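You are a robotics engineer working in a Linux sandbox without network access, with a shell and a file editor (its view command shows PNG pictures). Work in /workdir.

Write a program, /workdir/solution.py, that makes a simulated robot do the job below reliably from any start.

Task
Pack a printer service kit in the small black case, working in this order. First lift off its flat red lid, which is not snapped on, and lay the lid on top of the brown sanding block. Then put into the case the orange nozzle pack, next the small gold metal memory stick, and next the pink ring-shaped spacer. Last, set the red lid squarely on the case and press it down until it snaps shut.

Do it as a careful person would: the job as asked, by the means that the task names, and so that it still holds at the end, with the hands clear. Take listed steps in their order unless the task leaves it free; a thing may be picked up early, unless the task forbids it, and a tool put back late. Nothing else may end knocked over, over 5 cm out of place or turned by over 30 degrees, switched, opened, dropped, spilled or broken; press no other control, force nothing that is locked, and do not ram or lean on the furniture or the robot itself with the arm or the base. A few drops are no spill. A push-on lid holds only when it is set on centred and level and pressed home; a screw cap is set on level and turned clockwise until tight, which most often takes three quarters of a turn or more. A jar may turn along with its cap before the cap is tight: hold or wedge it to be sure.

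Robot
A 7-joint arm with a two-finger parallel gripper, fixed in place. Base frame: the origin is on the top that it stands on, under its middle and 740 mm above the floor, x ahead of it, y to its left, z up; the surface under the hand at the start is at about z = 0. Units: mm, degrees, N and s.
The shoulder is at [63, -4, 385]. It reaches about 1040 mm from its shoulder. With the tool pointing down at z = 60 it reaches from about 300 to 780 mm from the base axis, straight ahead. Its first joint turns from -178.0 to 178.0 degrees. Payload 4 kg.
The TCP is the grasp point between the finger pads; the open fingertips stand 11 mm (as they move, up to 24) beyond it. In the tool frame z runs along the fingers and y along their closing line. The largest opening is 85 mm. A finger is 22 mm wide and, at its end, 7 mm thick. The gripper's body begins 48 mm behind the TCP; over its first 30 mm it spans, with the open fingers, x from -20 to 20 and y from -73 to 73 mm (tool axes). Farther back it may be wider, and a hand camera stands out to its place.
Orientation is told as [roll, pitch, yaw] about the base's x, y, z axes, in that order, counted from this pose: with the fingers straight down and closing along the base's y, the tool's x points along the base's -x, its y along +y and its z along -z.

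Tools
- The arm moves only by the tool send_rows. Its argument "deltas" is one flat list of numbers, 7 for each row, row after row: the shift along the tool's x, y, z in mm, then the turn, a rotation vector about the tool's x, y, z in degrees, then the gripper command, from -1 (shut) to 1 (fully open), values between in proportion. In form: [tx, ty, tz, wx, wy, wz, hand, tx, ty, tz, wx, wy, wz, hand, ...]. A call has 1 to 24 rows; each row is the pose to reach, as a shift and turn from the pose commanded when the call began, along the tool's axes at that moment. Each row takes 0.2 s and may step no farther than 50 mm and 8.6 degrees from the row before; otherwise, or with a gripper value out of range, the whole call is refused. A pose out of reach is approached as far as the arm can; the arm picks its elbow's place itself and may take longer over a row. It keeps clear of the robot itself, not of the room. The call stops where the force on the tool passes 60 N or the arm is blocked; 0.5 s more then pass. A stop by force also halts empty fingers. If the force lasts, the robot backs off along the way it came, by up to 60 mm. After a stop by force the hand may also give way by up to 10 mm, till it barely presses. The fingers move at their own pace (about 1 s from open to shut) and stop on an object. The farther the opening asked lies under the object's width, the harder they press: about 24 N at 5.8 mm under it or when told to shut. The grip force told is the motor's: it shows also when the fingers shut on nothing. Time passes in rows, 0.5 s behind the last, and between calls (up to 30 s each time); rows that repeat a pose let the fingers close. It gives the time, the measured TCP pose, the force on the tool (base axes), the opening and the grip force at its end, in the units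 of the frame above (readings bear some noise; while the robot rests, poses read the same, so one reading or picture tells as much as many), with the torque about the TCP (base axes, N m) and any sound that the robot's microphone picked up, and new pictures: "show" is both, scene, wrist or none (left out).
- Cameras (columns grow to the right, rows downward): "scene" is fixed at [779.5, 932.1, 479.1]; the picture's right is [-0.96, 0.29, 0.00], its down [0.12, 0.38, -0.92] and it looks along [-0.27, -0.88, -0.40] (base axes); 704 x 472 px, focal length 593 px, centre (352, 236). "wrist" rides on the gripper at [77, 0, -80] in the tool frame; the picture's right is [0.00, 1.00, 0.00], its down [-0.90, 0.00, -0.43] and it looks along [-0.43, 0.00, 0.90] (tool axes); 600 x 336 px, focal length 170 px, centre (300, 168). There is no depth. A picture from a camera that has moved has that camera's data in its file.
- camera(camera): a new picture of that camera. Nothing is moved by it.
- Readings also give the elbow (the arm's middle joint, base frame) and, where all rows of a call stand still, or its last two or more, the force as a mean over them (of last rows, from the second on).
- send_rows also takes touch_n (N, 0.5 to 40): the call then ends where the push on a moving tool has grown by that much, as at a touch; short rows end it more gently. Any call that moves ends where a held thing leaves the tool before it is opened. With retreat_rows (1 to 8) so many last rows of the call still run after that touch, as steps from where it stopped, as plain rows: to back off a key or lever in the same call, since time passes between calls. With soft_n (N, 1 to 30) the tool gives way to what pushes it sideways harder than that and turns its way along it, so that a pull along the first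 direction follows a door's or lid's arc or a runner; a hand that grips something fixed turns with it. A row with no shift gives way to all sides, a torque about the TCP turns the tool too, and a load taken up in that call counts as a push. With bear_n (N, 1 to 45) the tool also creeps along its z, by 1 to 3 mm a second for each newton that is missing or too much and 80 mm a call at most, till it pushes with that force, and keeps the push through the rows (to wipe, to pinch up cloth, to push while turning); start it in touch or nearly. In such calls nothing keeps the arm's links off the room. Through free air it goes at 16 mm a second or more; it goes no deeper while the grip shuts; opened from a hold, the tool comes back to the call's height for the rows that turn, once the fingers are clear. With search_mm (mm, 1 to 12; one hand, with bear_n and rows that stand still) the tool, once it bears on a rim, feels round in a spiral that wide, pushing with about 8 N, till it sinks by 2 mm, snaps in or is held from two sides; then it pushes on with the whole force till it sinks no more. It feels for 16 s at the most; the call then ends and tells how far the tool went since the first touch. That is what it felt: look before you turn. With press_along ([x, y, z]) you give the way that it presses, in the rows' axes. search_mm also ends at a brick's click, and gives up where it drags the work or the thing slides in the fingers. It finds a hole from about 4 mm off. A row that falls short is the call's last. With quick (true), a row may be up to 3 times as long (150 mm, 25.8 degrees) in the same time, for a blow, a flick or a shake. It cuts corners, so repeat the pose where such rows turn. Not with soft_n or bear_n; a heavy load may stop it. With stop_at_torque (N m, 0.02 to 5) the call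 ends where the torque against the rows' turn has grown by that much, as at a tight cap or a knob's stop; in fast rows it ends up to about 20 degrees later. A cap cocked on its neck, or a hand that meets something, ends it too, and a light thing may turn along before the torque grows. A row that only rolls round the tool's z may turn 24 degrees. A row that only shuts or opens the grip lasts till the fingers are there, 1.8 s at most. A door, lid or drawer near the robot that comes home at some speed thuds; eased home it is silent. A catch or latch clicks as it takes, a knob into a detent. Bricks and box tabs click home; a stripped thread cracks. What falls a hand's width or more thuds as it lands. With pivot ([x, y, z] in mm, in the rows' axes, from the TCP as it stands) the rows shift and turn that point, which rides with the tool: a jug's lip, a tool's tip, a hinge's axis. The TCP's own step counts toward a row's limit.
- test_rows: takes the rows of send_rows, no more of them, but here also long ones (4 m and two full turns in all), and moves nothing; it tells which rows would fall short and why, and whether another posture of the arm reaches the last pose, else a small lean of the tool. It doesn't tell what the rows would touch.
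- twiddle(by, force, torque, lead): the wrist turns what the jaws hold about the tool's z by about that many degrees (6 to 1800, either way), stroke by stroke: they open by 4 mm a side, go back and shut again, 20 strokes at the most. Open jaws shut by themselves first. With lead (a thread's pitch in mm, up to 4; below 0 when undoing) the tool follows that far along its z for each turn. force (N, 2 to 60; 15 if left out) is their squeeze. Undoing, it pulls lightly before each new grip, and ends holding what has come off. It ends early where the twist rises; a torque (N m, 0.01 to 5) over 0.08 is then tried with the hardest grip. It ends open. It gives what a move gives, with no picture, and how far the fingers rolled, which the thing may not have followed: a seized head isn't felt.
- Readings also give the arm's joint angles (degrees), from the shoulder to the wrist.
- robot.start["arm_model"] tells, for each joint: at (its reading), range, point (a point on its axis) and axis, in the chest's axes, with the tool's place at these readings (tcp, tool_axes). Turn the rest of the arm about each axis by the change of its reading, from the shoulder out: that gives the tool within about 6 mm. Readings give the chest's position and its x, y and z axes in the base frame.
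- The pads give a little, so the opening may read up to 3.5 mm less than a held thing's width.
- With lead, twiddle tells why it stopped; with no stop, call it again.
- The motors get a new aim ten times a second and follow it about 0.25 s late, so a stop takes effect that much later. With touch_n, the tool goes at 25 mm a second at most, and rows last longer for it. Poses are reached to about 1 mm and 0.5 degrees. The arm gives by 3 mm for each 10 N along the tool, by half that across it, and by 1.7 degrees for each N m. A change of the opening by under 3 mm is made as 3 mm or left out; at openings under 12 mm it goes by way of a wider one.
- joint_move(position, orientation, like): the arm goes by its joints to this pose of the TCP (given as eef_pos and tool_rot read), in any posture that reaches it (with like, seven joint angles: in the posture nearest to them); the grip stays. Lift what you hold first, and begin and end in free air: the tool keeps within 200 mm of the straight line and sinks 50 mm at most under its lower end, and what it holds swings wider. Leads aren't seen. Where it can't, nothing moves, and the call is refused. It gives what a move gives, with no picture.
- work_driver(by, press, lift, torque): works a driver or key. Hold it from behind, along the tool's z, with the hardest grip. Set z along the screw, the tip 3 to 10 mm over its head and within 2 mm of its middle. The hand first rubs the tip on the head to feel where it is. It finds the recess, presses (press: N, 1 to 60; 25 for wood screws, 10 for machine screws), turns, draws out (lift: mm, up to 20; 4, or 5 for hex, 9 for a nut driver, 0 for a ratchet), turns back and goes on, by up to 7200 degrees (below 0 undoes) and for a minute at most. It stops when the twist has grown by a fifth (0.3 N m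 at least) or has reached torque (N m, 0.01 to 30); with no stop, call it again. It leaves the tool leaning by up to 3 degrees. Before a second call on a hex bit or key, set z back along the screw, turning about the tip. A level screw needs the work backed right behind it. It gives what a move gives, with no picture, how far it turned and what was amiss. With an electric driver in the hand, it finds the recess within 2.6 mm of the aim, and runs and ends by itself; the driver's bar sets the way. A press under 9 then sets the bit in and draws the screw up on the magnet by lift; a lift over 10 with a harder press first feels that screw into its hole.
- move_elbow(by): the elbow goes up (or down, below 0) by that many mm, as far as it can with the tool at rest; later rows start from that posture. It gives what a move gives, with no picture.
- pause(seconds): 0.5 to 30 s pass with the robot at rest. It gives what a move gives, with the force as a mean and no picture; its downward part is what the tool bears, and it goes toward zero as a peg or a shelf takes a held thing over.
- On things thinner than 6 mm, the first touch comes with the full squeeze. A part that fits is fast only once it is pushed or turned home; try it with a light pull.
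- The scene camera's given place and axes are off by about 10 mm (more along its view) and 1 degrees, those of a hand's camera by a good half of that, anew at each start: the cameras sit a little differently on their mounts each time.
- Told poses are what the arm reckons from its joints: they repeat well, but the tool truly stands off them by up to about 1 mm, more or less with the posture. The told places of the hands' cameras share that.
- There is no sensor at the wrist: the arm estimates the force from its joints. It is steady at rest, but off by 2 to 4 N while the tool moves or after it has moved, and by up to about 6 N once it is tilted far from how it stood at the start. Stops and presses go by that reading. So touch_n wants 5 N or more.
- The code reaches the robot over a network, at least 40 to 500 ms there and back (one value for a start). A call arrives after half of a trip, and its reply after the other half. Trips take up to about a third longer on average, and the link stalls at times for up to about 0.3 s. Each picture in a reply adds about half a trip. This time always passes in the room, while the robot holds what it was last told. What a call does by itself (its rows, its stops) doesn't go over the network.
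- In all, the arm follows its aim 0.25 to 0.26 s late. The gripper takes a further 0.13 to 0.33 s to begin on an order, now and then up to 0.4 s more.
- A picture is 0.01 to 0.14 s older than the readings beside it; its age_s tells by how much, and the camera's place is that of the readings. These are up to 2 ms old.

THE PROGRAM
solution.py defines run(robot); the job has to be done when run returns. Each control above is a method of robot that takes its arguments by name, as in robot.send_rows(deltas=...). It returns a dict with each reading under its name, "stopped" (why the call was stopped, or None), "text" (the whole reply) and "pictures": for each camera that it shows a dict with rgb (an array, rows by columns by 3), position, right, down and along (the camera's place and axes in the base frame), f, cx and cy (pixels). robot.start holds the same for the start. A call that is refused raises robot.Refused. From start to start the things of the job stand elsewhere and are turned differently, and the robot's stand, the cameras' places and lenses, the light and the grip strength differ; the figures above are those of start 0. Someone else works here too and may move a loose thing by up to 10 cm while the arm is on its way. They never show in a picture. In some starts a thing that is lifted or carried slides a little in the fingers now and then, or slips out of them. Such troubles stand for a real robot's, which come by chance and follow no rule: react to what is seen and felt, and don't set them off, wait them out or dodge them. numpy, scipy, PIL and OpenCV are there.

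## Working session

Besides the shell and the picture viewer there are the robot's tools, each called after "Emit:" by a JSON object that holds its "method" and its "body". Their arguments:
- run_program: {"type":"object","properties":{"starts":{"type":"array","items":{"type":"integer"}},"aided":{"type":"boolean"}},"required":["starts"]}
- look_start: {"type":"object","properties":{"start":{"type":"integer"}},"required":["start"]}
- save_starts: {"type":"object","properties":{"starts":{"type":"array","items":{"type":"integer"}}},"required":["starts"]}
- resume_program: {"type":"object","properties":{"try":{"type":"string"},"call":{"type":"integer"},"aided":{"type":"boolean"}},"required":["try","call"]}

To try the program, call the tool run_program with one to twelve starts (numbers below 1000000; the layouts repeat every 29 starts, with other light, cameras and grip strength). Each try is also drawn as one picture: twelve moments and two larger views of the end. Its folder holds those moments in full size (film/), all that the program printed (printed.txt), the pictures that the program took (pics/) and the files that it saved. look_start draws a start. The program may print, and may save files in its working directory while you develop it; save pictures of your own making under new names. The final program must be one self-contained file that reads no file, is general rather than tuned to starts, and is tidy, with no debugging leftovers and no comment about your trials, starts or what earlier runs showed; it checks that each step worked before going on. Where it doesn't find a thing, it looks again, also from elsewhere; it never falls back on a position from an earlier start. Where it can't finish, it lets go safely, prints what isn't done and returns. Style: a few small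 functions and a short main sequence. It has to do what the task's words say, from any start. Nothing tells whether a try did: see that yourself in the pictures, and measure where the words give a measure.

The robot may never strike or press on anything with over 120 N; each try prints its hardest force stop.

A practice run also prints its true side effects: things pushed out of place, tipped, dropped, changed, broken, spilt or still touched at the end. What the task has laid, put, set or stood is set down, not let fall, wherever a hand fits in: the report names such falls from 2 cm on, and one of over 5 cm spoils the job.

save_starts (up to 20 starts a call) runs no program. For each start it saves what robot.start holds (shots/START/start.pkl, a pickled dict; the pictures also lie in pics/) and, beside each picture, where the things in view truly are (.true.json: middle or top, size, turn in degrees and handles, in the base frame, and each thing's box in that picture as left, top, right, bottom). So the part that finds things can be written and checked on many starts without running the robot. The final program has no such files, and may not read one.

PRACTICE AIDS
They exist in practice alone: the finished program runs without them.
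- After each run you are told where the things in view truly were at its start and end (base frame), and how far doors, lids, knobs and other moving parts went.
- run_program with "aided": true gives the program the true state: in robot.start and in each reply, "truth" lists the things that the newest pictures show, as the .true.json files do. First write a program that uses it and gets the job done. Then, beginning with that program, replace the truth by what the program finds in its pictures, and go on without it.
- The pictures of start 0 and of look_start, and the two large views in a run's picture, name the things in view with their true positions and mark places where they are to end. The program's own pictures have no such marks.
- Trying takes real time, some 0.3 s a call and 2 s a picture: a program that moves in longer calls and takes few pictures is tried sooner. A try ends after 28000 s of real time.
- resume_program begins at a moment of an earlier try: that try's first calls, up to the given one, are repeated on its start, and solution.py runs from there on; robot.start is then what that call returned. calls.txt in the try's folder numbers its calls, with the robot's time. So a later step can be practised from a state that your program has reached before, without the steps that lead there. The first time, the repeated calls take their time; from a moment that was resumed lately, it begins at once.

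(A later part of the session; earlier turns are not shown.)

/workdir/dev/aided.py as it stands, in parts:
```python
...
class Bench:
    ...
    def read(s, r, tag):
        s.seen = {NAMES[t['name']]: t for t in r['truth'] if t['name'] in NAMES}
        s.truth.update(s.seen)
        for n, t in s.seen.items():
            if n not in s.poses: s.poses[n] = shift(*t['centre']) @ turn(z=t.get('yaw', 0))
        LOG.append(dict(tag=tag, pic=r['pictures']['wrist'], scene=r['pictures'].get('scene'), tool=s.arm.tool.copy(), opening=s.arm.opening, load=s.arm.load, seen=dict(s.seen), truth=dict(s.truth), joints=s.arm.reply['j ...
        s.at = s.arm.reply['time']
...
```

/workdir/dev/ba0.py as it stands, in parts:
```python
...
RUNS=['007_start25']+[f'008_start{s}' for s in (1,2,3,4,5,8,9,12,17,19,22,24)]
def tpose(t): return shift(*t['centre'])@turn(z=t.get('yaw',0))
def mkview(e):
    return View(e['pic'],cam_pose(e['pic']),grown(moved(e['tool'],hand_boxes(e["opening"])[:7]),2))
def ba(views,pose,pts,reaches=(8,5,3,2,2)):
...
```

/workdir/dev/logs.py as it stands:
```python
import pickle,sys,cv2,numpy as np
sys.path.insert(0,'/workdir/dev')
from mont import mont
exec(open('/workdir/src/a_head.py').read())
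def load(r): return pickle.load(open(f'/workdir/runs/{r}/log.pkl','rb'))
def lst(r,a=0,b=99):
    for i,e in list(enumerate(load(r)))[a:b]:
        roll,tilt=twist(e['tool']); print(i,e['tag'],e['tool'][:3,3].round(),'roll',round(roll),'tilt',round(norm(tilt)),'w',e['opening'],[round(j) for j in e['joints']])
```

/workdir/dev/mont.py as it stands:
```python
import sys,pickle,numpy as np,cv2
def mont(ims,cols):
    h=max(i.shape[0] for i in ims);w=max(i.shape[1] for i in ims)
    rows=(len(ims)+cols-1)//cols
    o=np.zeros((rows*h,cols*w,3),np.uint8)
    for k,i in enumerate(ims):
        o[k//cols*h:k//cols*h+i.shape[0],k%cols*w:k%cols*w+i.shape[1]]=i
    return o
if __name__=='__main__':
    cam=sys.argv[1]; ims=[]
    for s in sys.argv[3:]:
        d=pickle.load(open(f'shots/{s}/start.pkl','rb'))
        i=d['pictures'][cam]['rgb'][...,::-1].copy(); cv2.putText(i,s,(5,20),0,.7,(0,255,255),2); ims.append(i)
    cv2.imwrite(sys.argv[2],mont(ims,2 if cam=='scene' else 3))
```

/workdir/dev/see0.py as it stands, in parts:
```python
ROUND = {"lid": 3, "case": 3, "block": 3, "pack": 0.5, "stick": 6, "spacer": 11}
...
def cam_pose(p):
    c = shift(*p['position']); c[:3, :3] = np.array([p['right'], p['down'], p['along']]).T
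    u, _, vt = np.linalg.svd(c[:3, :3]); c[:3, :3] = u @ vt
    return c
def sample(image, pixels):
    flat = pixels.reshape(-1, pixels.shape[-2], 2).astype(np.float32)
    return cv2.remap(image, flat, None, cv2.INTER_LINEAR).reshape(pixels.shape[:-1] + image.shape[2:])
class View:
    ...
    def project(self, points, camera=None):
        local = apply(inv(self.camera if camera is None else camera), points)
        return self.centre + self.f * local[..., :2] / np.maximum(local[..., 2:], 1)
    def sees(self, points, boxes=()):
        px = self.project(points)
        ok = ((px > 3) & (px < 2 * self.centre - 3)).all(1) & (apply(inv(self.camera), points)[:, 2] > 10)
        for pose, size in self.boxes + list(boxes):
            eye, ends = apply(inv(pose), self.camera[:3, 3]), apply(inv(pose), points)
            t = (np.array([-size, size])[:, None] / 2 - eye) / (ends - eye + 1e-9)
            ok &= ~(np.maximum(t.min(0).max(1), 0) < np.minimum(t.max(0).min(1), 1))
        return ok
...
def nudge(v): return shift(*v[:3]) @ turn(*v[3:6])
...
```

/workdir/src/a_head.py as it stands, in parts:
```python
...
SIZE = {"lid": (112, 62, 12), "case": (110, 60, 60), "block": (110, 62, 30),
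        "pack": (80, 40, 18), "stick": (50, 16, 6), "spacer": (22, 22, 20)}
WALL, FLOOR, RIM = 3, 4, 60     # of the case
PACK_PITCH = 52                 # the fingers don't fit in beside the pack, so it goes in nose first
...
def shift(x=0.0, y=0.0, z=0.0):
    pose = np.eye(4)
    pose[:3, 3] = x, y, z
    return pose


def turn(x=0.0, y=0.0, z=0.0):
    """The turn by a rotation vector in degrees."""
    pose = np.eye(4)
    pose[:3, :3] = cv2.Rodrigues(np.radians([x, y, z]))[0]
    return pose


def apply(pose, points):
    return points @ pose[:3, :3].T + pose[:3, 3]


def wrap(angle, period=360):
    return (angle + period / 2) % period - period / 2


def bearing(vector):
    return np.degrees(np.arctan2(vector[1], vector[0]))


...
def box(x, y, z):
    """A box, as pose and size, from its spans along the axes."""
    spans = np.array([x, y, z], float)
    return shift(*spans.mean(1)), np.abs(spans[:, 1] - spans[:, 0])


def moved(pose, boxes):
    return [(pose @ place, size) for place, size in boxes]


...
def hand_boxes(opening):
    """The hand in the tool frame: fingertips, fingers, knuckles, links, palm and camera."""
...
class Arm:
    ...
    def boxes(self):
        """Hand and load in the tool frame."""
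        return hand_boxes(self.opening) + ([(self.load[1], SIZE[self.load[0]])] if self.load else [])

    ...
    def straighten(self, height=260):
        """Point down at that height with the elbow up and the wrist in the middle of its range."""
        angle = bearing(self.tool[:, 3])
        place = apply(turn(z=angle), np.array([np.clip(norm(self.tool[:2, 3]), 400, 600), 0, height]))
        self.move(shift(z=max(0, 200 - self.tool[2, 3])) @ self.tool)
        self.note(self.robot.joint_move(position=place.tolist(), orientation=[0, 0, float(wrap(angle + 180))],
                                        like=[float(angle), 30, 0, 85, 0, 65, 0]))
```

View /tmp/a.png

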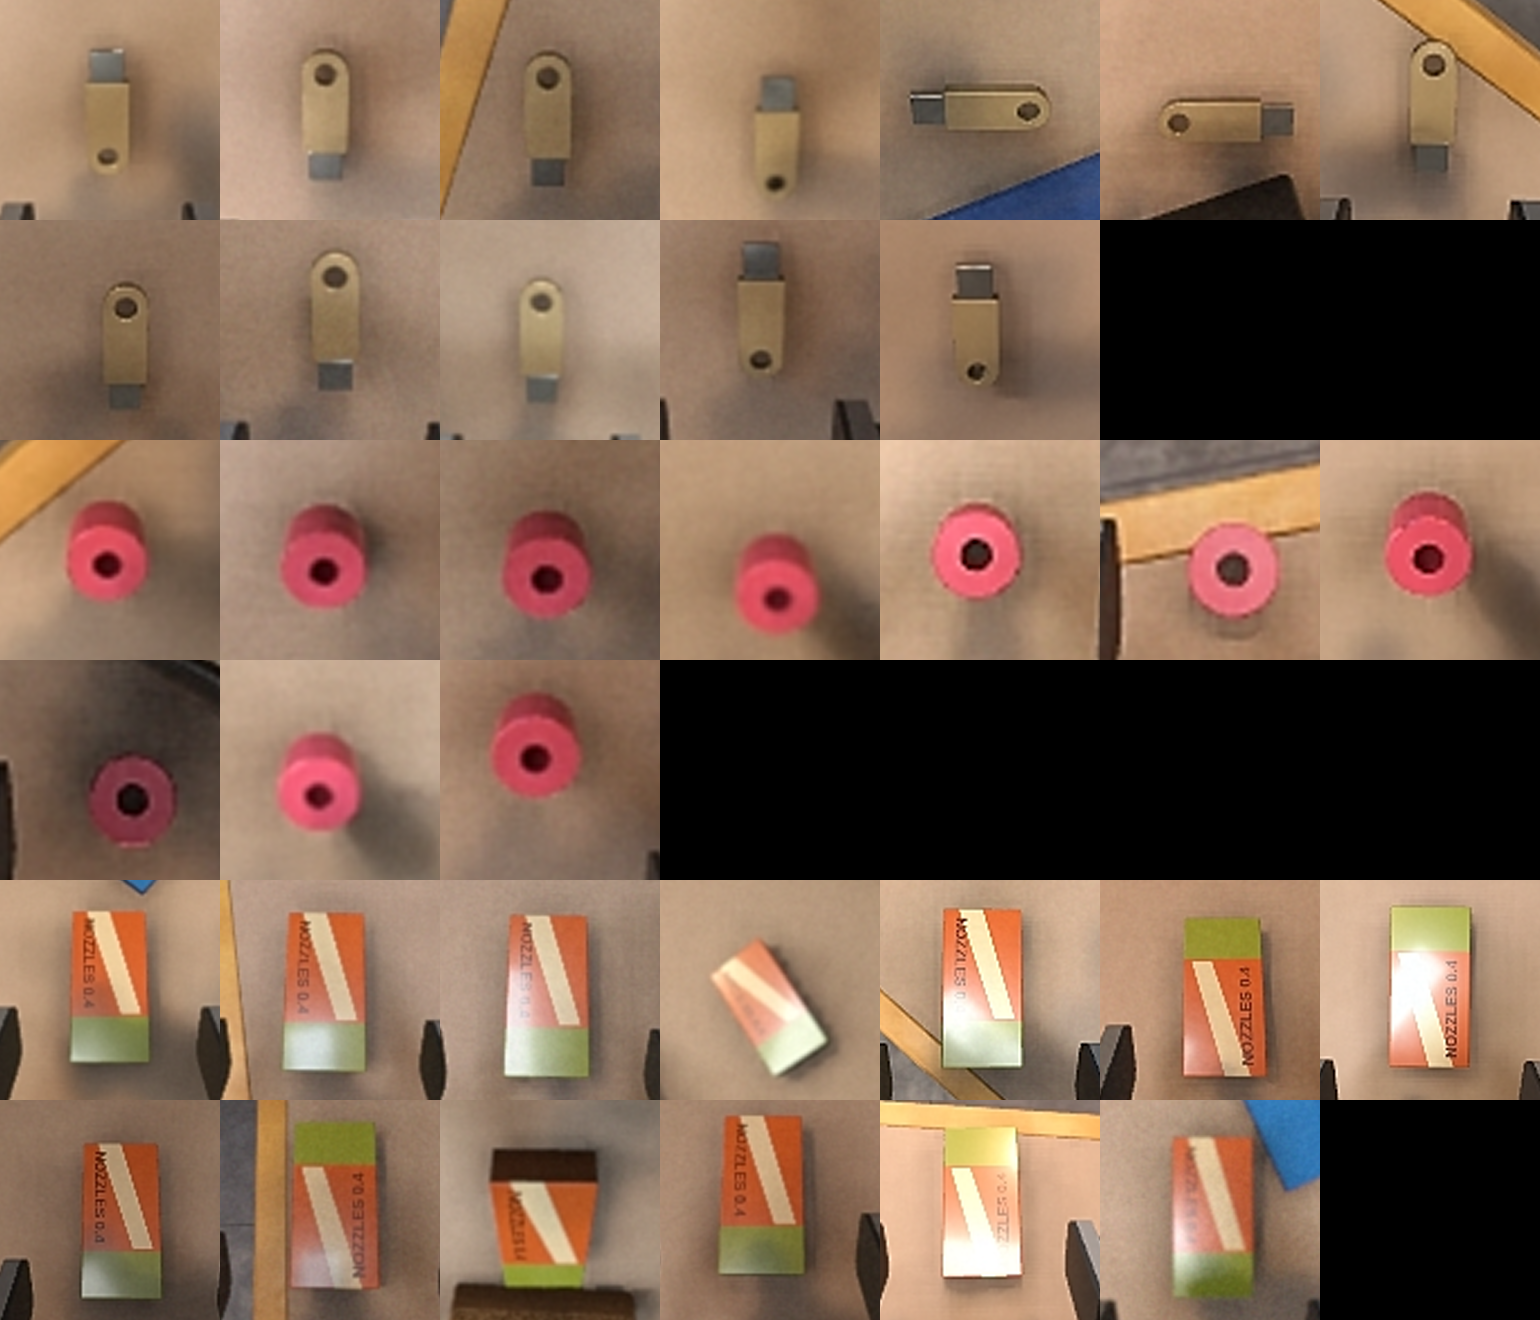

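```bash
cd /workdir && cat > dev/col.py <<'E'
import sys; sys.path.insert(0,'dev')
from ba0 import *
import json,matplotlib; matplotlib.use('Agg')
E
python3 -c "import matplotlib; print(matplotlib.__version__)"; cat > dev/col.py <<'E'
import sys; sys.path.insert(0,'dev')
from ba0 import *
import json
EDGE={"lid":3.5,"case":2,"block":3,"pack":0.3,"stick":1,"spacer":0.7}
def shape(name,r=None,rv=None):
    l,w,h=SIZE[name]; r=EDGE[name] if r is None else r; rv=max(r,ROUND[name] if rv is None else rv)
    ang=np.radians(np.arange(0,360,15)+7.5); ring=np.c_[np.cos(ang),np.sin(ang)]; core=np.sign(ring)*(l/2-rv,w/2-rv)
    return np.vstack([np.c_[core+(rv-r+r*np.cos(a))*ring,np.full(24,z*(h/2-r+r*np.sin(a)))] for z in(-1,1) for a in np.radians([0,30,60,90])])
def chroma(rgb):
    lg=np.log(cv2.GaussianBlur(rgb,(0,0),0.8)+8); return np.dstack([lg[...,0]-lg[...,1],lg[...,2]-lg[...,1],lg.max(2)])
def table(c,v):
    m=(c[...,0]>0.05)&(c[...,0]<0.4)&(c[...,1]<0)&(c[...,1]>-0.35)&(c[...,2]>4.3)&(cv2.blur(norm(v.edges,axis=2),(7,7))<0.002)
    return np.median(c[m],0),m.mean()
if __name__=='__main__':
    M={}
    for run in RUNS:
        L=load(run); E=[e for e in L[1:6] if e['tag'] in('survey','lid') and 'lid' in e['seen']]
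        x,P,r=ba([mkview(e) for e in E],tpose(E[0]['truth']['lid']),shape('lid')); M[run]=x[:6]
        T=np.array([np.r_[table(chroma(v.rgb),v)] for v in map(mkview,L)])
        print(run,T.mean(0).round(2),T.std(0).round(3),T[:,3].min().round(2))
    pickle.dump(M,open('dev/mounts.pkl','wb'))
    for cam in('wrist','scene'):
        T=[]
        for s in range(40):
            p=pickle.load(open(f'shots/{s}/start.pkl','rb'))['pictures'][cam]; v=View(p,cam_pose(p)); T.append(np.r_[table(chroma(v.rgb),v)])
        T=np.array(T); print(cam,T.mean(0).round(2),T.min(0).round(2),T.max(0).round(2))
E
python3 dev/col.py
```

```text
007_start25 [ 0.17 -0.18  5.17  0.49] [0.015 0.01  0.139 0.05 ] 0.41
008_start1 [ 0.15 -0.12  5.31  0.47] [0.003 0.003 0.063 0.087] 0.27
008_start2 [ 0.16 -0.13  5.09  0.47] [0.004 0.006 0.093 0.071] 0.31
008_start3 [ 0.17 -0.19  5.1   0.56] [0.009 0.007 0.125 0.07 ] 0.46
008_start4 [ 0.16 -0.17  5.29  0.49] [0.004 0.005 0.115 0.065] 0.35
008_start5 [ 0.21 -0.19  5.24  0.47] [0.019 0.023 0.135 0.115] 0.26
008_start8 [ 0.17 -0.16  5.27  0.47] [0.008 0.01  0.108 0.073] 0.36
008_start9 [ 0.19 -0.17  5.07  0.49] [0.007 0.006 0.082 0.079] 0.26
008_start12 [ 0.16 -0.14  5.    0.48] [0.014 0.009 0.148 0.09 ] 0.27
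008_start17 [ 0.12 -0.12  5.26  0.43] [0.003 0.003 0.079 0.103] 0.19
008_start19 [ 0.18 -0.15  5.19  0.42] [0.007 0.009 0.098 0.088] 0.29
008_start22 [ 0.2  -0.18  5.15  0.53] [0.009 0.006 0.154 0.07 ] 0.42
008_start24 [ 0.15 -0.14  5.18  0.49] [0.007 0.007 0.074 0.081] 0.33
wrist [ 0.15 -0.15  5.08  0.34] [ 0.11 -0.22  4.68  0.19] [ 0.22 -0.1   5.37  0.58]
scene [ 0.15 -0.16  5.15  0.37] [ 0.08 -0.22  4.79  0.15] [ 0.23 -0.07  5.53  0.72]Traceback (most recent call last):
  File "<string>", line 1, in <module>
    import matplotlib; print(matplotlib.__version__)
    ^^^^^^^^^^^^^^^^^
ModuleNotFoundError: No module named 'matplotlib'
```

```bash
cd /workdir && cat > dev/col2.py <<'E'
import sys; sys.path.insert(0,'dev')
from col import *
M=pickle.load(open('dev/mounts.pkl','rb'))
S={n:[] for n in list(SIZE)+['all']}
def obst(e,name):
    B=[]
    for n,t in e['truth'].items():
        if n==name or (e['load'] and e['load'][0]==n): continue
        B.append((tpose(t),np.array(SIZE[n],float)))
    if e['load']: B.append((e['tool']@e['load'][1],np.array(SIZE[e['load'][0]])+6.))
    return B
for run in RUNS:
    for e in load(run):
        v=mkview(e); v.camera=v.camera@nudge(M[run]); c=chroma(v.rgb); c=(c-table(c,v)[0]).astype(np.float32)
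        S['all'].append(c[::9,::9].reshape(-1,3))
        for n,t in e['seen'].items():
            if t.get('tilt',0)>3 or (e['load'] and e['load'][0]==n): continue
            l,w,h=SIZE[n]; g=np.random.uniform(-.4,.4,(40,2))*(l,w)
            if n=='spacer': a=np.random.uniform(0,7,40); g=7.5*np.c_[np.cos(a),np.sin(a)]
            p=apply(tpose(t),np.c_[g,np.full(40,h/2)]); ok=v.sees(p,obst(e,n))
            if ok.any() and norm(p[0]-v.camera[:3,3])<450: S[n].append(sample(c,v.project(p[ok])))
ims=[]
for n,a in S.items():
    a=np.vstack(a); print(n,len(a),np.percentile(a,[5,25,50,75,95],axis=0).T.round(2).tolist())
    for j,(lo,hi) in ((1,(-1.5,1)),):
        H=np.histogram2d(a[:,j],a[:,0],bins=250,range=[[lo,hi],[-1,1.5]])[0]; im=cv2.applyColorMap((np.log1p(H)/np.log1p(H.max())*255).astype(np.uint8)[::-1],cv2.COLORMAP_INFERNO); im=cv2.resize(im,None,fx=2,fy=2,interpolation=0)
        for k in range(0,500,50): im[k,::6]=(90,90,90); im[::6,k]=(90,90,90)
        im[200,::2]=255; im[::2,200]=255
        cv2.putText(im,n,(5,20),0,.7,(0,255,255),2); ims.append(im)
cv2.imwrite('/tmp/a.png',mont(ims,4))
E
python3 dev/col2.py
```

```text
lid 6928 [[0.59, 0.73, 0.93, 0.99, 1.04], [-0.2, -0.15, -0.1, 0.01, 0.05], [-0.43, -0.21, -0.09, 0.03, 0.24]]
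case 4933 [[-0.18, -0.12, -0.05, 0.05, 0.59], [-0.57, -0.04, 0.06, 0.12, 0.19], [-2.77, -2.22, -1.83, -1.26, -0.28]]
block 3425 [[0.07, 0.09, 0.1, 0.12, 0.15], [-0.3, -0.26, -0.24, -0.22, -0.19], [-0.45, -0.16, -0.04, 0.05, 0.2]]
pack 2382 [[-0.19, -0.07, 0.11, 0.48, 0.59], [-0.86, -0.59, -0.27, -0.08, 0.07], [-0.16, 0.05, 0.18, 0.3, 0.52]]
stick 3511 [[-0.16, -0.08, -0.01, 0.01, 0.04], [-0.19, -0.15, -0.11, -0.03, 0.09], [-0.5, -0.09, 0.12, 0.28, 0.49]]
spacer 4589 [[0.32, 0.41, 0.51, 0.64, 0.76], [0.18, 0.26, 0.3, 0.33, 0.37], [0.09, 0.21, 0.28, 0.4, 0.59]]
all 837634 [[-0.51, -0.09, -0.01, 0.01, 0.14], [-0.26, -0.02, 0.01, 0.1, 0.48], [-1.78, -0.69, -0.21, 0.03, 0.25]]
```

View /tmp/a.png

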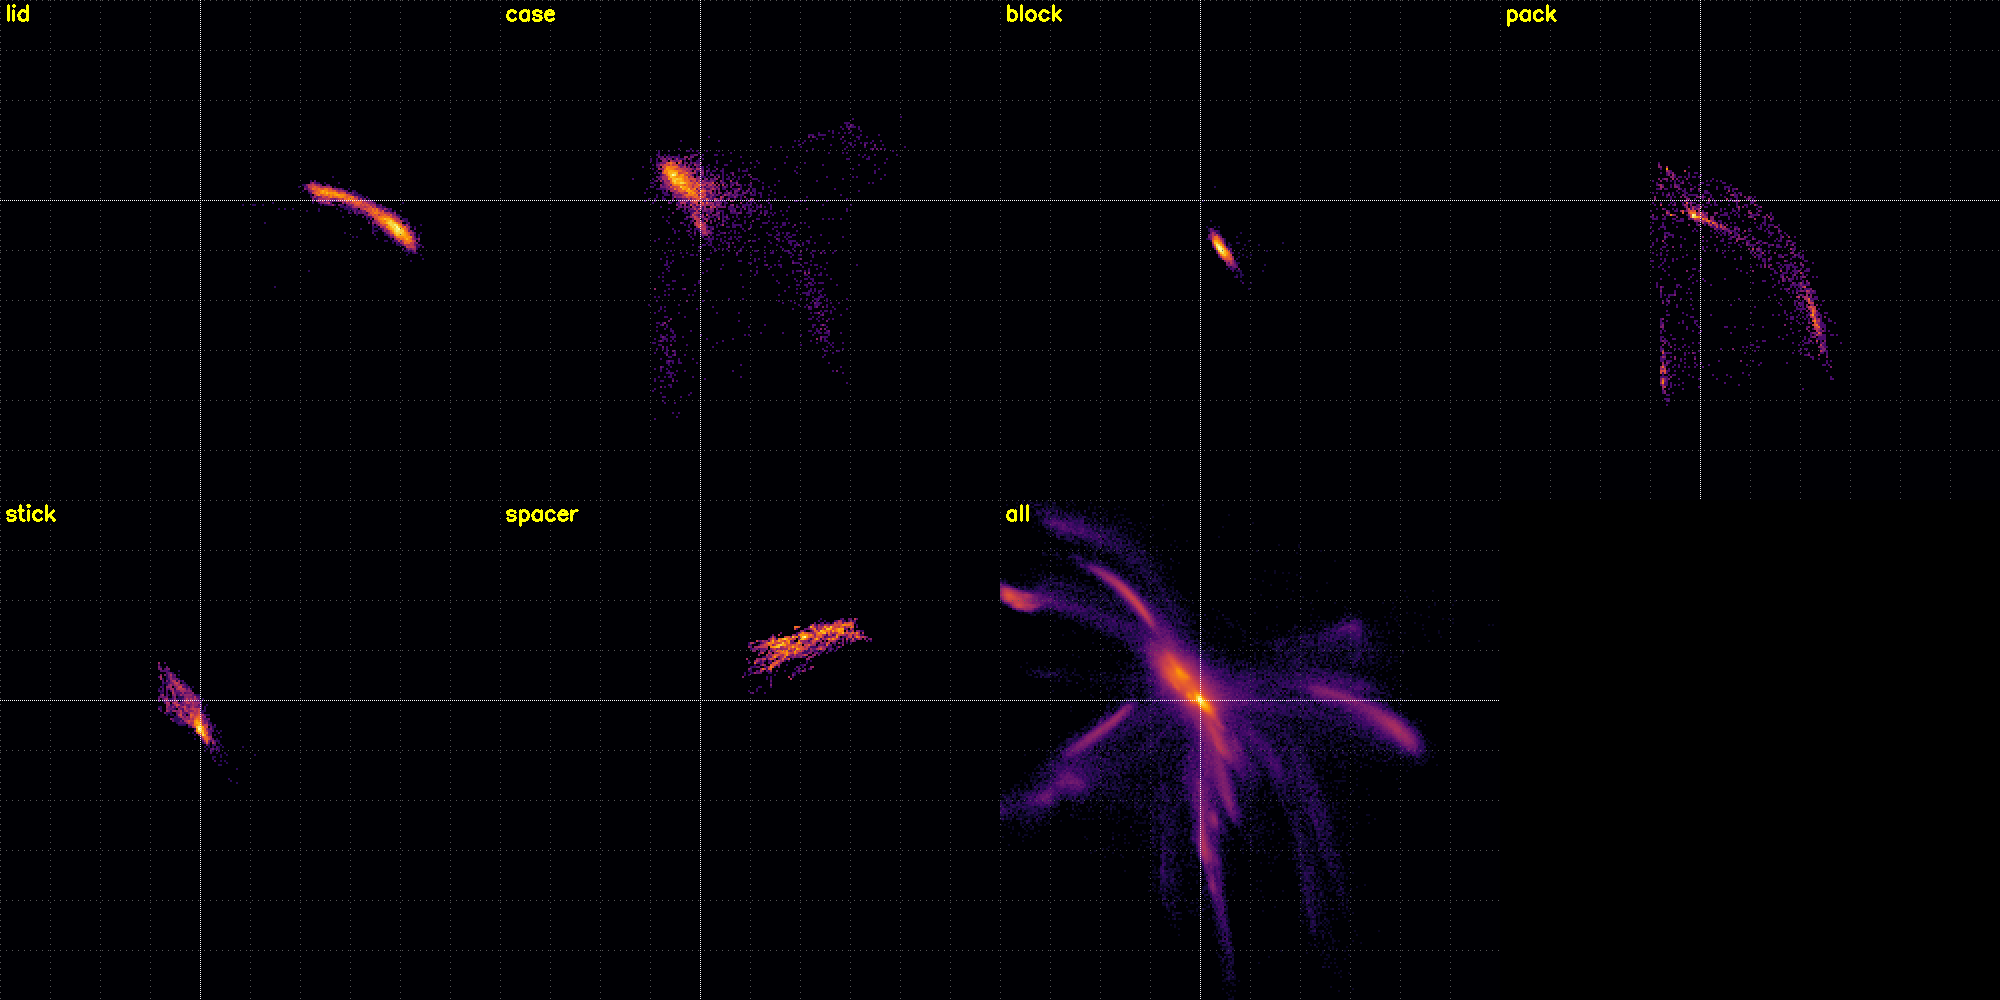

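```bash
cd /workdir && cat > src/b_see.py <<'E'


# ---------------------------------------------------------------- seeing

def hull_points(name):
    """Points that span the thing: a box with rounded corners and edges."""
    (length, width, height), (corner, edge) = SIZE[name], ROUNDING[name]
    angles = np.radians(np.arange(7.5, 360, 15))
    ring = np.c_[np.cos(angles), np.sin(angles)]
    core = np.sign(ring) * (length / 2 - corner, width / 2 - corner)
    return np.vstack([np.c_[core + (corner - edge + edge * np.cos(a)) * ring,
                            np.full(len(ring), side * (height / 2 - edge + edge * np.sin(a)))]
                      for side in (-1, 1) for a in np.radians([0, 30, 60, 90])])


HULL = {name: hull_points(name) for name in SIZE}


def sample(image, pixels):
    grid = pixels.reshape(-1, pixels.shape[-2], 2).astype(np.float32)
    return cv2.remap(image, grid, None, cv2.INTER_LINEAR).reshape(pixels.shape[:-1] + image.shape[2:])


def edge_map(rgb):
    """Squared colour gradient with its angle doubled, so that both polarities count alike."""
    channels = cv2.GaussianBlur(rgb, (0, 0), 0.7) @ np.float32([[0.6, 0.7, -1.5], [0.6, 0, 3], [0.6, -0.7, -1.5]])
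    gradient = (cv2.Scharr(channels, -1, 1, 0) + 1j * cv2.Scharr(channels, -1, 0, 1)) / 32
    squared = (gradient ** 2).sum(2) / (cv2.GaussianBlur(rgb, (0, 0), 8).mean(2) + 40) ** 2
    return np.dstack([squared.real, squared.imag]).astype(np.float32)


def colour_masks(rgb, smooth):
    """Where each thing's colours show. They are taken relative to the table's, which undoes the colour cast."""
    log = np.log(cv2.GaussianBlur(rgb, (0, 0), 0.8) + 8)
    tint = np.array([log[..., 0] - log[..., 1], log[..., 2] - log[..., 1], log.max(2)])
    tan = smooth & (abs(tint[0] - 0.22) < 0.17) & (abs(tint[1] + 0.18) < 0.18) & (tint[2] > 4.3)
    red, blue, light = tint - np.reshape(np.median(tint[:, tan], 1) if tan.any() else (0.16, -0.16, 5.1), (3, 1, 1))
    glare = (light > 0.12) & (red < -0.05) & (red + blue < 0.03)
    masks = {"lid": (red > 0.35) & (blue < 0.12) & (blue > 0.1 - 0.45 * red),
             "case": light < -1.1,
             "block": (abs(red - 0.12) < 0.08) & (abs(blue + 0.27) < 0.11) & ~smooth,
             "pack": ((red > 0.2) & (blue < 0.1 - 0.6 * red) & (light > -1)) | ((abs(red + 0.17) < 0.1) & (blue < -0.15)),
             "stick": ((abs(red + 0.07) < 0.13) & (abs(red + blue + 0.17) < 0.11) & (light > -0.9)) | glare,
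             "spacer": (red > 0.2) & (blue > 0.12),
             "table": smooth & (abs(red + blue) < 0.1) & (abs(red) < 0.15) & (light > -1.3)}
    return {name: mask.astype(np.float32) for name, mask in masks.items()}


class View:
    """A picture, with its camera's pose and the boxes of the hand that is in the way."""

    def __init__(self, picture, mount=np.eye(4), hand=()):
        axes = np.array([picture["right"], picture["down"], picture["along"]]).T
        self.camera = shift(*picture["position"]) @ turn(*Rotation.from_matrix(axes).as_rotvec(degrees=True)) @ mount
        self.f, self.centre = picture["f"], np.array([picture["cx"], picture["cy"]]) - 0.5
        self.hand = list(hand)
        rgb = picture["rgb"].astype(np.float32)
        self.edges = edge_map(rgb)
        self.masks = colour_masks(rgb, cv2.blur(norm(self.edges, axis=2), (5, 5)) < FAINT ** 2)

    def project(self, points, mount=np.eye(4)):
        local = apply(inv(self.camera @ mount), points)
        return self.centre + self.f * local[..., :2] / np.maximum(local[..., 2:], 1)

    def at_height(self, pixel, z):
        ray = self.camera[:3, :3] @ (*(pixel - self.centre), self.f)
        return self.camera[:3, 3] + ray * (z - self.camera[2, 3]) / min(ray[2], -1)

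    def sees(self, points, screens=()):
        """Which points are in the picture and behind neither the hand nor one of the boxes."""
        pixels = self.project(points)
        seen = ((pixels > 3) & (pixels < 2 * self.centre - 3)).all(1)
        for pose, size in self.hand + list(screens):
            eye = apply(inv(pose), self.camera[:3, 3])
            reach = (np.outer((-0.5, 0.5), size)[:, None] - eye) / (apply(inv(pose), points) - eye + 1e-9)
            seen &= np.maximum(reach.min(0).max(1), 0) > np.minimum(reach.max(0).min(1), 0.98)
        return seen

    def outline(self, name, pose, count):
        """Points of the thing that lie on its outline, and the outline's outward normals in the picture."""
        points = HULL[name]
        pixels = self.project(apply(pose, points))
        first = cv2.convexHull(pixels.astype(np.float32), returnPoints=False)[:, 0]
        second = np.roll(first, -1)
        sides = pixels[second] - pixels[first]
        lengths = norm(sides, axis=1)
        marks = (np.arange(count) + 0.5) / count * lengths.sum()
        k = np.searchsorted(lengths.cumsum(), marks)
        back = ((lengths.cumsum()[k] - marks) / lengths[k])[:, None]
        return points[second[k]] * (1 - back) + points[first[k]] * back, sides[k, ::-1] * (1, -1) / lengths[k, None]

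    def contrast(self, pixels, normals):
        """Strength of the edges that run across the normals."""
        edges, (x, y) = sample(self.edges, pixels), normals.T
        return np.sqrt(np.maximum(edges[..., 0] * (x * x - y * y) + edges[..., 1] * 2 * x * y, 0))

    def match(self, name, pose, reach, screens=()):
        """Visible outline points and normals, where along these the nearest clear edge is, and how clear."""
        points, normals = self.outline(name, pose, SAMPLES)
        pixels = self.project(apply(pose, points))
        steps = np.arange(-reach - 1, reach + 1.1, 0.5)
        profile = self.contrast(pixels + steps[:, None, None] * normals, normals)
        peaks = (profile * (profile >= np.maximum(np.roll(profile, 1, 0), np.roll(profile, -1, 0))))[2:-2]
        k, i = (peaks * np.exp(-(steps[2:-2, None] / reach) ** 2)).argmax(0), np.arange(SAMPLES)
        left, top, right = profile[k, i], profile[k + 2, i], profile[k + 4, i]
        offsets = steps[k + 2] + np.clip((right - left) / np.maximum(4 * top - 2 * left - 2 * right, 1e-6), -0.5, 0.5)
        clear = peaks[k, i] ** 2 / (peaks[k, i] ** 2 + FAINT ** 2)
        seen = self.sees(apply(pose, points), screens)
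        return points[seen], normals[seen], ((pixels * normals).sum(1) + offsets)[seen], clear[seen]

    def misfit(self, matches, pose, mount=np.eye(4)):
        points, normals, edges, clear = matches
        return clear * ((self.project(apply(pose, points), mount) * normals).sum(1) - edges)


def nudge(numbers):
    return shift(*numbers[:3]) @ turn(*numbers[3:])


def top_points(name):
    """Points spread over the thing's top face."""
    length, width, height = SIZE[name]
    return np.array([(share * length * np.cos(a), share * width * np.sin(a), height / 2)
                     for share in ((0.3, 0.4) if name == "spacer" else (0.2, 0.42)) for a in np.radians(range(0, 360, 24))])


def scan(view, name, pose, frame, span, angles, screens):
    """The best of a grid of poses: the thing slid in the frame's xy plane and turned about its z."""
    grid = np.linspace(-span, span, 15)
    slides = np.array(list(product(grid, grid))) @ frame[:3, :2].T
    best = -np.inf, pose
    for angle in angles:
        turned = frame @ turn(z=angle) @ inv(frame) @ pose
        points, normals = view.outline(name, turned, 32)
        rim, top = (view.project(apply(turned, p) + slides[:, None]) for p in (points, top_points(name)))
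        contrast = view.contrast(rim, normals)
        edge = contrast / (contrast + 2 * FAINT) - sample(view.masks[name], rim + 3 * normals) / 2
        score = edge.mean(1) + sample(view.masks[name], top).mean(1) / 2
        if score.max() > best[0]:
            best = score.max(), shift(*slides[score.argmax()]) @ turned
    return best[1]


def refine(view, name, pose, frame, play, screens, reaches=(3, 2, 1.5), prior=None):
    """Fit the outline to the edges; play is how far the pose may give, in the frame's axes."""
    def posed(numbers):
        return frame @ nudge(numbers * play) @ inv(frame) @ pose

    numbers = np.zeros(6)
    for reach in reaches:
        matches = view.match(name, posed(numbers), reach, screens)
        numbers = least_squares(lambda x: np.r_[view.misfit(matches, posed(x)), x], numbers, loss="soft_l1", f_scale=0.4,
                                ftol=1e-3, diff_step=1e-4).x
    return posed(numbers)


def evidence(view, name, pose, screens):
    """Shares: of the outline that is in view, of that which lies on edges, of the top in the right colours."""
    matches = view.match(name, pose, 1.5, screens)
    if not len(matches[0]):
        return 0, 0, 0
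    off = view.misfit(matches, pose) / np.maximum(matches[3], 1e-6)
    top = apply(pose, top_points(name))
    colour = sample(view.masks[name], view.project(top))[view.sees(top, screens)]
    return len(off) / SAMPLES, np.mean(matches[3] / (1 + off ** 4)), colour.sum() / max(len(colour), 1)


def blobs(view, name, z):
    """Places at that height where a patch of the thing's colours has about its size."""
    mask = cv2.morphologyEx(view.masks[name], cv2.MORPH_CLOSE, np.ones((3, 3))).astype(np.uint8)
    _, _, stats, middles = cv2.connectedComponentsWithStats(cv2.morphologyEx(mask, cv2.MORPH_OPEN, np.ones((2, 2))))
    for area, middle in zip(stats[1:, 4], middles[1:]):
        place = view.at_height(middle, z)
        square = view.project(place + np.array([(0, 0, 0), (1, 0, 0), (0, 1, 0)]))
        share = area / max(abs(np.linalg.det(square[1:] - square[0])), 1e-9) / np.prod(SIZE[name][:2])
        if area > 8 and 0.15 < share < 6 and 150 < norm(place[:2]) < 1100:
            yield place
E
python3 - <<'E'
s=open('/workdir/src/a_head.py').read()
s=s.replace('''WALL, FLOOR, RIM =''','''ROUNDING = {"lid": (3.5, 3.5), "case": (2, 1), "block": (3, 3), "pack": (0.5, 0.3), "stick": (6, 1), "spacer": (11, 0.7)}
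FAINT = 0.025                   # edges weaker than this are noise or shadows
SAMPLES = 60                    # points on an outline
WALL, FLOOR, RIM =''',1)
open('/workdir/src/a_head.py','w').write(s)
E
cat > dev/ev.py <<'E'
import sys,time; sys.path.insert(0,'/workdir/dev')
from logs import *
exec(open('/workdir/src/b_see.py').read())
RUNS=['007_start25']+[f'008_start{s}' for s in (1,2,3,4,5,8,9,12,17,19,22,24)]
MOUNT=pickle.load(open('/workdir/dev/mounts.pkl','rb'))
def tpose(t): return shift(*t['centre'])@turn(z=t.get('yaw',0))
def mkview(e,run,load=True):
    B=hand_boxes(e['opening'])[:7]+([(e['load'][1],np.array(SIZE[e['load'][0]]))] if e['load'] and load else [])
    return View(e['pic'],nudge(MOUNT[run]),[(p,s+4) for p,s in moved(e['tool'],B)])
def walls(pose):
    x, y, z = np.array(SIZE["case"]) / 2
    return moved(pose,[box((side * x, side * (x - WALL)), (-y, y), (-z, z)) for side in (-1, 1)]+[box((-x, x), (side * y, side * (y - WALL)), (-z, z)) for side in (-1, 1)])
def screens(e,name):
    B=[]
    for n,t in e['truth'].items():
        if n==name or (e['load'] and e['load'][0]==n): continue
        B+=walls(tpose(t)) if n=='case' else [(tpose(t),np.array(SIZE[n],float))]
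    return B
FLAT=np.array([30,30,.01,.01,.01,30])
def detect(v,name,place,scr):
    L=SIZE[name][0]; pose=shift(*place[:2],place[2]-SIZE[name][2]/2)
    pose=scan(v,name,pose,shift(*pose[:3,3]),.35*L,range(0,180,10) if name!='spacer' else [0],scr)
    pose=scan(v,name,pose,shift(*pose[:3,3]),.08*L,range(-8,9,2) if name!='spacer' else [0],scr)
    pose=refine(v,name,pose,shift(*pose[:3,3]),FLAT,scr)
    return pose,evidence(v,name,pose,scr)
def one(run):
    out=[]
    for i,e in enumerate(load(run)):
        v=mkview(e,run)
        for name,t in e['truth'].items():
            if (e['load'] and e['load'][0]==name) or t.get('tilt',0)>3: continue
            T=tpose(t); scr=screens(e,name); vis=evidence(v,name,T,scr)[0] if name in e['seen'] else 0
            res=[]
            for place in blobs(v,name,T[2,3]+SIZE[name][2]/2):
                P,ev=detect(v,name,place,scr); res.append((P,ev,norm(P[:3,3]-v.camera[:3,3])))
            out.append(dict(run=run,i=i,tag=e['tag'],name=name,T=T,vis=vis,dist=norm(T[:3,3]-v.camera[:3,3]),res=res))
    return out
if __name__=='__main__':
    from multiprocessing import Pool
    import os; cv2.setNumThreads(1); t=time.time()
    with Pool(os.cpu_count()) as p: R=sum(p.map(one,RUNS),[])
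    pickle.dump(R,open('/tmp/ev.pkl','wb')); print(os.cpu_count(),time.time()-t)
E
cat > dev/ev_rep.py <<'E'
import sys; sys.path.insert(0,'/workdir/dev')
from ev import *
R=pickle.load(open('/tmp/ev.pkl','rb'))
pc=lambda a,q: np.percentile(a,q).round(2) if len(a) else None
for name in SIZE:
    for lo,hi in ((0,260),(260,420),(420,900)):
        tp=[];fp=[];miss=[];err=[]
        for r in R:
            if r['name']!=name: continue
            good=[x for x in r['res'] if norm(x[0][:2,3]-r['T'][:2,3])<(5 if hi<500 else 12)]
            fp+=[x[1] for x in r['res'] if norm(x[0][:2,3]-r['T'][:2,3])>25 and lo<x[2]<hi and x[1][0]>.5]
            if lo<r['dist']<hi and r['vis']>.6:
                if good:
                    b=max(good,key=lambda x:x[1][1]); tp.append(b[1]); err.append((norm(b[0][:2,3]-r['T'][:2,3]),abs(wrap(bearing(b[0][:,0])-bearing(r['T'][:,0]),180))))
                else: miss.append((r['run'][4:],r['i']))
        tp=np.array(tp).reshape(-1,3);fp=np.array(fp).reshape(-1,3);err=np.array(err).reshape(-1,2)
        print(name,hi,'n',len(tp),'miss',len(miss),'edge',pc(tp[:,1],[1,10,50]),'col',pc(tp[:,2],[1,10,50]),'err',pc(err[:,0],[50,90,100]),pc(err[:,1],[90]),'| FP',len(fp),pc(fp[:,1],[50,95,100]),miss[:4])
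E
OMP_NUM_THREADS=1 OPENBLAS_NUM_THREADS=1 timeout 560 python3 dev/ev.py && python3 dev/ev_rep.py
```

```text
2 153.84829020500183
lid 260 n 103 miss 0 edge [0.7  0.84 0.96] col [1. 1. 1.] err [0.87 1.37 2.39] [0.44] | FP 18 [0.52 0.6  0.64] []
lid 420 n 53 miss 1 edge [0.83 0.87 0.97] col [0.99 1.   1.  ] err [0.9  3.1  4.48] [0.5] | FP 33 [0.44 0.68 0.83] [('start17', 9)]
lid 900 n 18 miss 3 edge [0.82 0.84 0.96] col [0.94 0.98 1.  ] err [1.37 3.55 4.99] [0.63] | FP 60 [0.53 0.7  0.82] [('start22', 15), ('start22', 16), ('start22', 17)]
case 260 n 43 miss 47 edge [0.47 0.62 0.72] col [0.52 0.55 0.8 ] err [1.43 2.66 4.89] [1.33] | FP 35 [0.25 0.44 0.45] [('start25', 16), ('start25', 21), ('start25', 22), ('start25', 24)]
case 420 n 16 miss 2 edge [0.58 0.64 0.73] col [0.8  0.85 0.99] err [1.55 2.5  3.3 ] [1.22] | FP 152 [0.31 0.48 0.65] [('start1', 13), ('start17', 10)]
case 900 n 4 miss 2 edge [0.79 0.79 0.79] col [0.94 0.94 0.94] err [0.73 0.83 0.87] [1.73] | FP 183 [0.4  0.61 0.81] [('start9', 0), ('start12', 1)]
block 260 n 19 miss 2 edge [0.61 0.67 0.8 ] col [0.95 0.95 0.99] err [1.62 2.27 2.91] [0.81] | FP 47 [0.34 0.48 0.51] [('start25', 6), ('start1', 6)]
block 420 n 47 miss 0 edge [0.74 0.75 0.82] col [0.87 0.96 1.  ] err [1.66 2.84 3.14] [1.04] | FP 128 [0.34 0.48 0.53] []
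block 900 n 13 miss 1 edge [0.64 0.76 0.84] col [0.95 0.97 1.  ] err [1.78 3.17 5.03] [1.5] | FP 180 [0.37 0.55 0.71] [('start25', 10)]
pack 260 n 35 miss 6 edge [0.75 0.84 0.92] col [0.14 0.23 0.59] err [0.79 1.81 2.3 ] [0.58] | FP 16 [0.3  0.62 0.83] [('start2', 3), ('start3', 13), ('start4', 12), ('start9', 12)]
pack 420 n 29 miss 2 edge [0.66 0.78 0.89] col [0.28 0.41 0.65] err [0.9  1.68 3.43] [0.55] | FP 71 [0.43 0.61 0.78] [('start2', 0), ('start3', 9)]
pack 900 n 22 miss 0 edge [0.77 0.87 0.91] col [0.55 0.59 0.66] err [1.35 3.51 4.19] [0.71] | FP 248 [0.44 0.62 0.77] []
stick 260 n 61 miss 10 edge [0.6  0.64 0.7 ] col [0.29 0.61 0.81] err [1.21 2.31 4.49] [3.89] | FP 108 [0.5  0.76 0.83] [('start1', 19), ('start1', 20), ('start2', 16), ('start3', 17)]
stick 420 n 50 miss 2 edge [0.56 0.66 0.8 ] col [0.75 0.83 0.87] err [1.82 2.89 4.98] [3.42] | FP 375 [0.48 0.74 0.83] [('start8', 4), ('start17', 5)]
stick 900 n 21 miss 3 edge [0.6  0.64 0.82] col [0.7  0.8  0.86] err [ 2.15  4.2  10.27] [9.67] | FP 1460 [0.48 0.78 0.94] [('start8', 0), ('start8', 1), ('start8', 2)]
spacer 260 n 64 miss 0 edge [0.74 0.84 0.92] col [0.93 1.   1.  ] err [0.92 1.46 2.91] [79.8] | FP 19 [0.38 0.56 0.61] []
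spacer 420 n 63 miss 2 edge [0.74 0.85 0.96] col [0.9  0.97 1.  ] err [1.16 2.26 3.41] [86.02] | FP 67 [0.53 0.72 0.77] [('start3', 10), ('start12', 6)]
spacer 900 n 21 miss 2 edge [0.83 0.9  0.97] col [0.71 0.76 0.97] err [1.35 2.68 3.57] [84.69] | FP 109 [0.43 0.71 0.73] [('start3', 7), ('start3', 8)]
```

```bash
cd /workdir && cat > dev/ov.py <<'E'
import sys; sys.path.insert(0,'/workdir/dev')
from ev import *
def overlay(pic,v,name,pose,scr=(),S=440,text='',pad=10):
    px=v.project(apply(pose,HULL[name])); c=(px.min(0)+px.max(0))/2; r=max(np.ptp(px,axis=0))/2+pad; k=S/2/r
    A=np.array([[k,0,S/2-c[0]*k],[0,k,S/2-c[1]*k]])
    im=cv2.warpAffine(pic['rgb'][...,::-1].copy(),A,(S,S),flags=cv2.INTER_CUBIC)
    im=(255*(im/255.)**.8).astype(np.uint8)
    p,n,d,w=v.match(name,pose,2,scr); q=v.project(apply(pose,p))
    for a,m,dd in zip(q,n,d):
        b=a+m*(dd-a@m)
        cv2.circle(im,tuple(((a-c)*k+S/2).astype(int)),2 if S>300 else 1,(0,255,0),-1); cv2.circle(im,tuple(((b-c)*k+S/2).astype(int)),1,(255,0,255),-1)
    cv2.putText(im,text,(3,14),0,.45,(0,255,255),1)
    return im
if __name__=='__main__':
    ims=[]
    for run,name,tag,k in [(r,'case',t,k) for r,t,k in (('008_start1','held pack',0),('008_start19','held lid',2),('008_start8','held lid',2),('008_start12','held pack',0),('008_start1','pack',1),('008_start9','held stick',0),('008_start17','held lid',2),('008_start22','held pack',0))]+[(r,'block','held lid',0) for r in RUNS[1:5]]:
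        e=[e for e in load(run) if e['tag']==tag][k]; v=mkview(e,run); T=tpose(e['truth'][name]); scr=screens(e,name)
        P=refine(v,name,T,shift(*T[:3,3]),FLAT,scr)
        ims.append(overlay(e['pic'],v,name,P,scr,text=f"{run} {(inv(T)@P)[:2,3].round(1)} {np.round(evidence(v,name,P,scr),2)}"))
    cv2.imwrite('/tmp/a.png',mont(ims,4))
E
python3 dev/ov.py
```

```text
Traceback (most recent call last):
  File "/workdir/dev/ov.py", line 17, in <module>
    e=[e for e in load(run) if e['tag']==tag][k]; v=mkview(e,run); T=tpose(e['truth'][name]); scr=screens(e,name)
      ~~~~~~~~~~~~~~~~~~~~~~~~~~~~~~~~~~~~~~~^^^
IndexError: list index out of range
```

View /tmp/a.png

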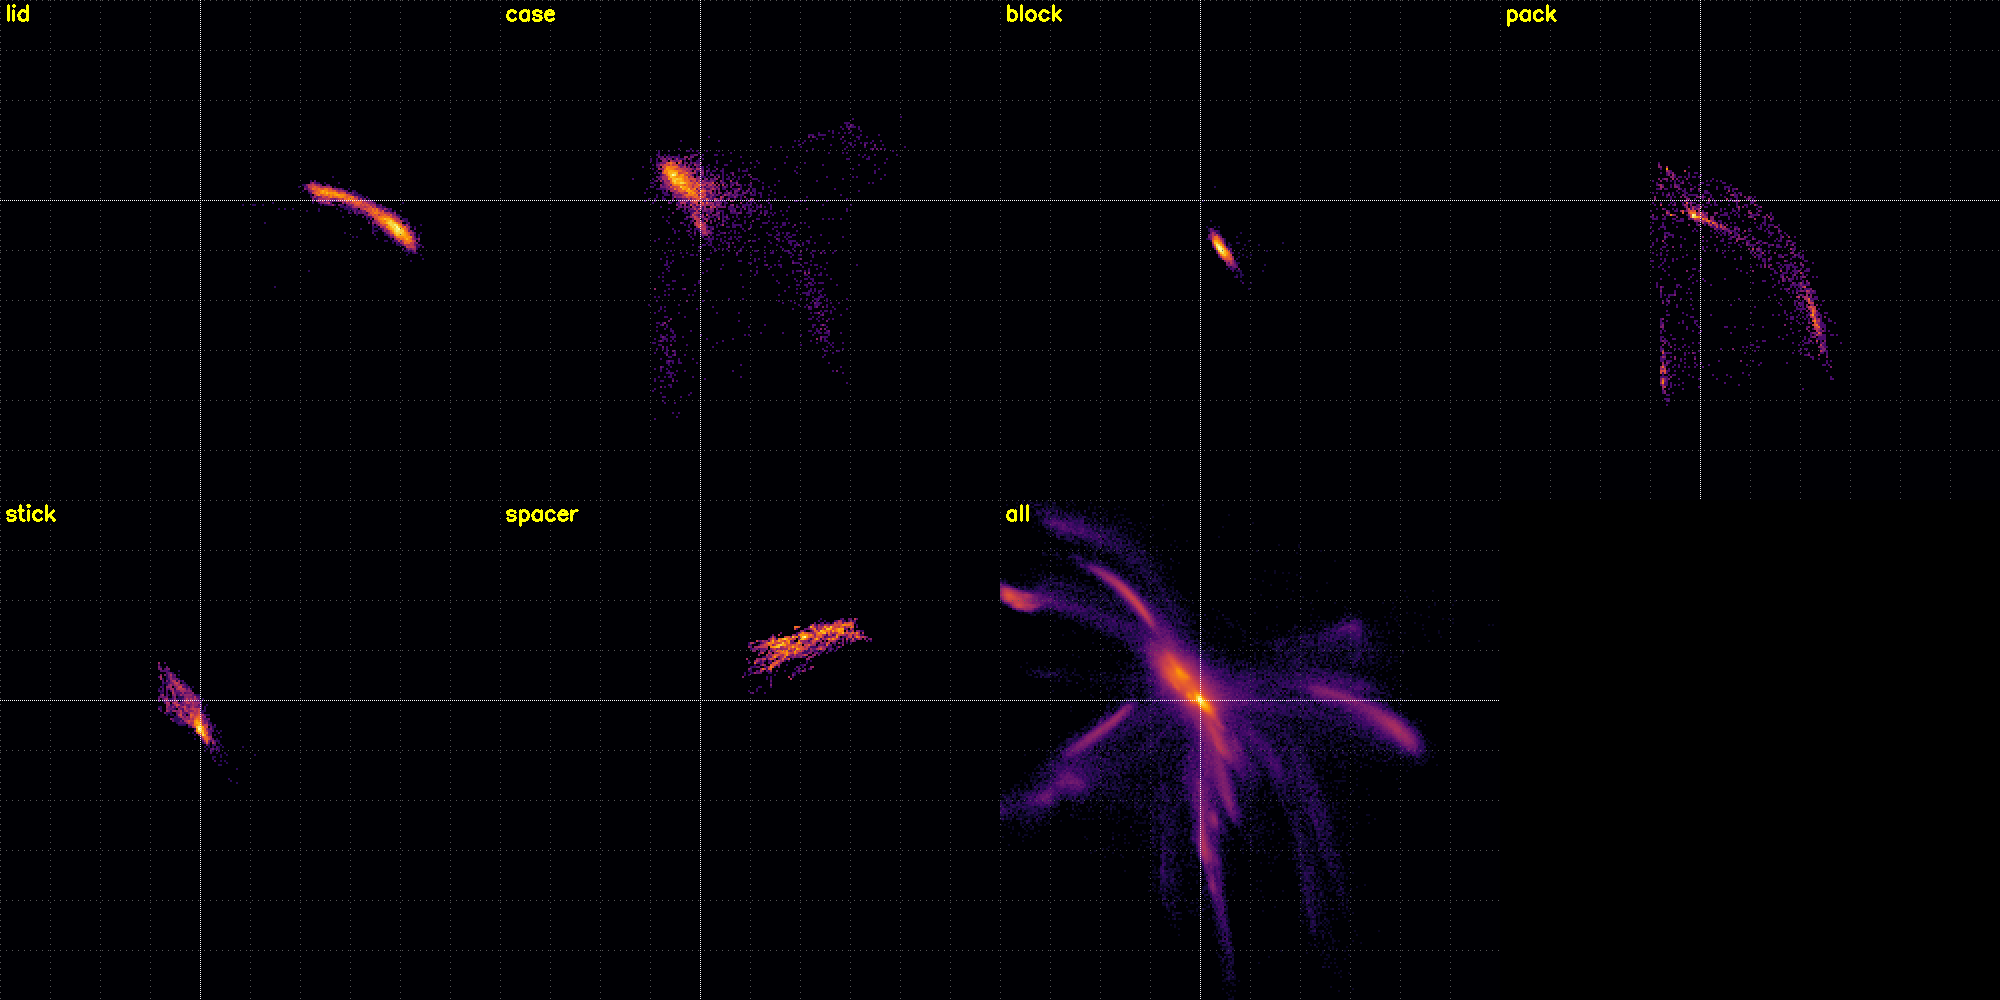

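```bash
cd /workdir && sed -i "s/if e\['tag'\]==tag\]\[k\]/if e['tag']==tag]; e=e[min(k,len(e)-1)]/; s/('008_start22','held pack',0)/('008_start4','held pack',0)/" dev/ov.py && python3 dev/ov.py && echo ok
```

```text
ok
```

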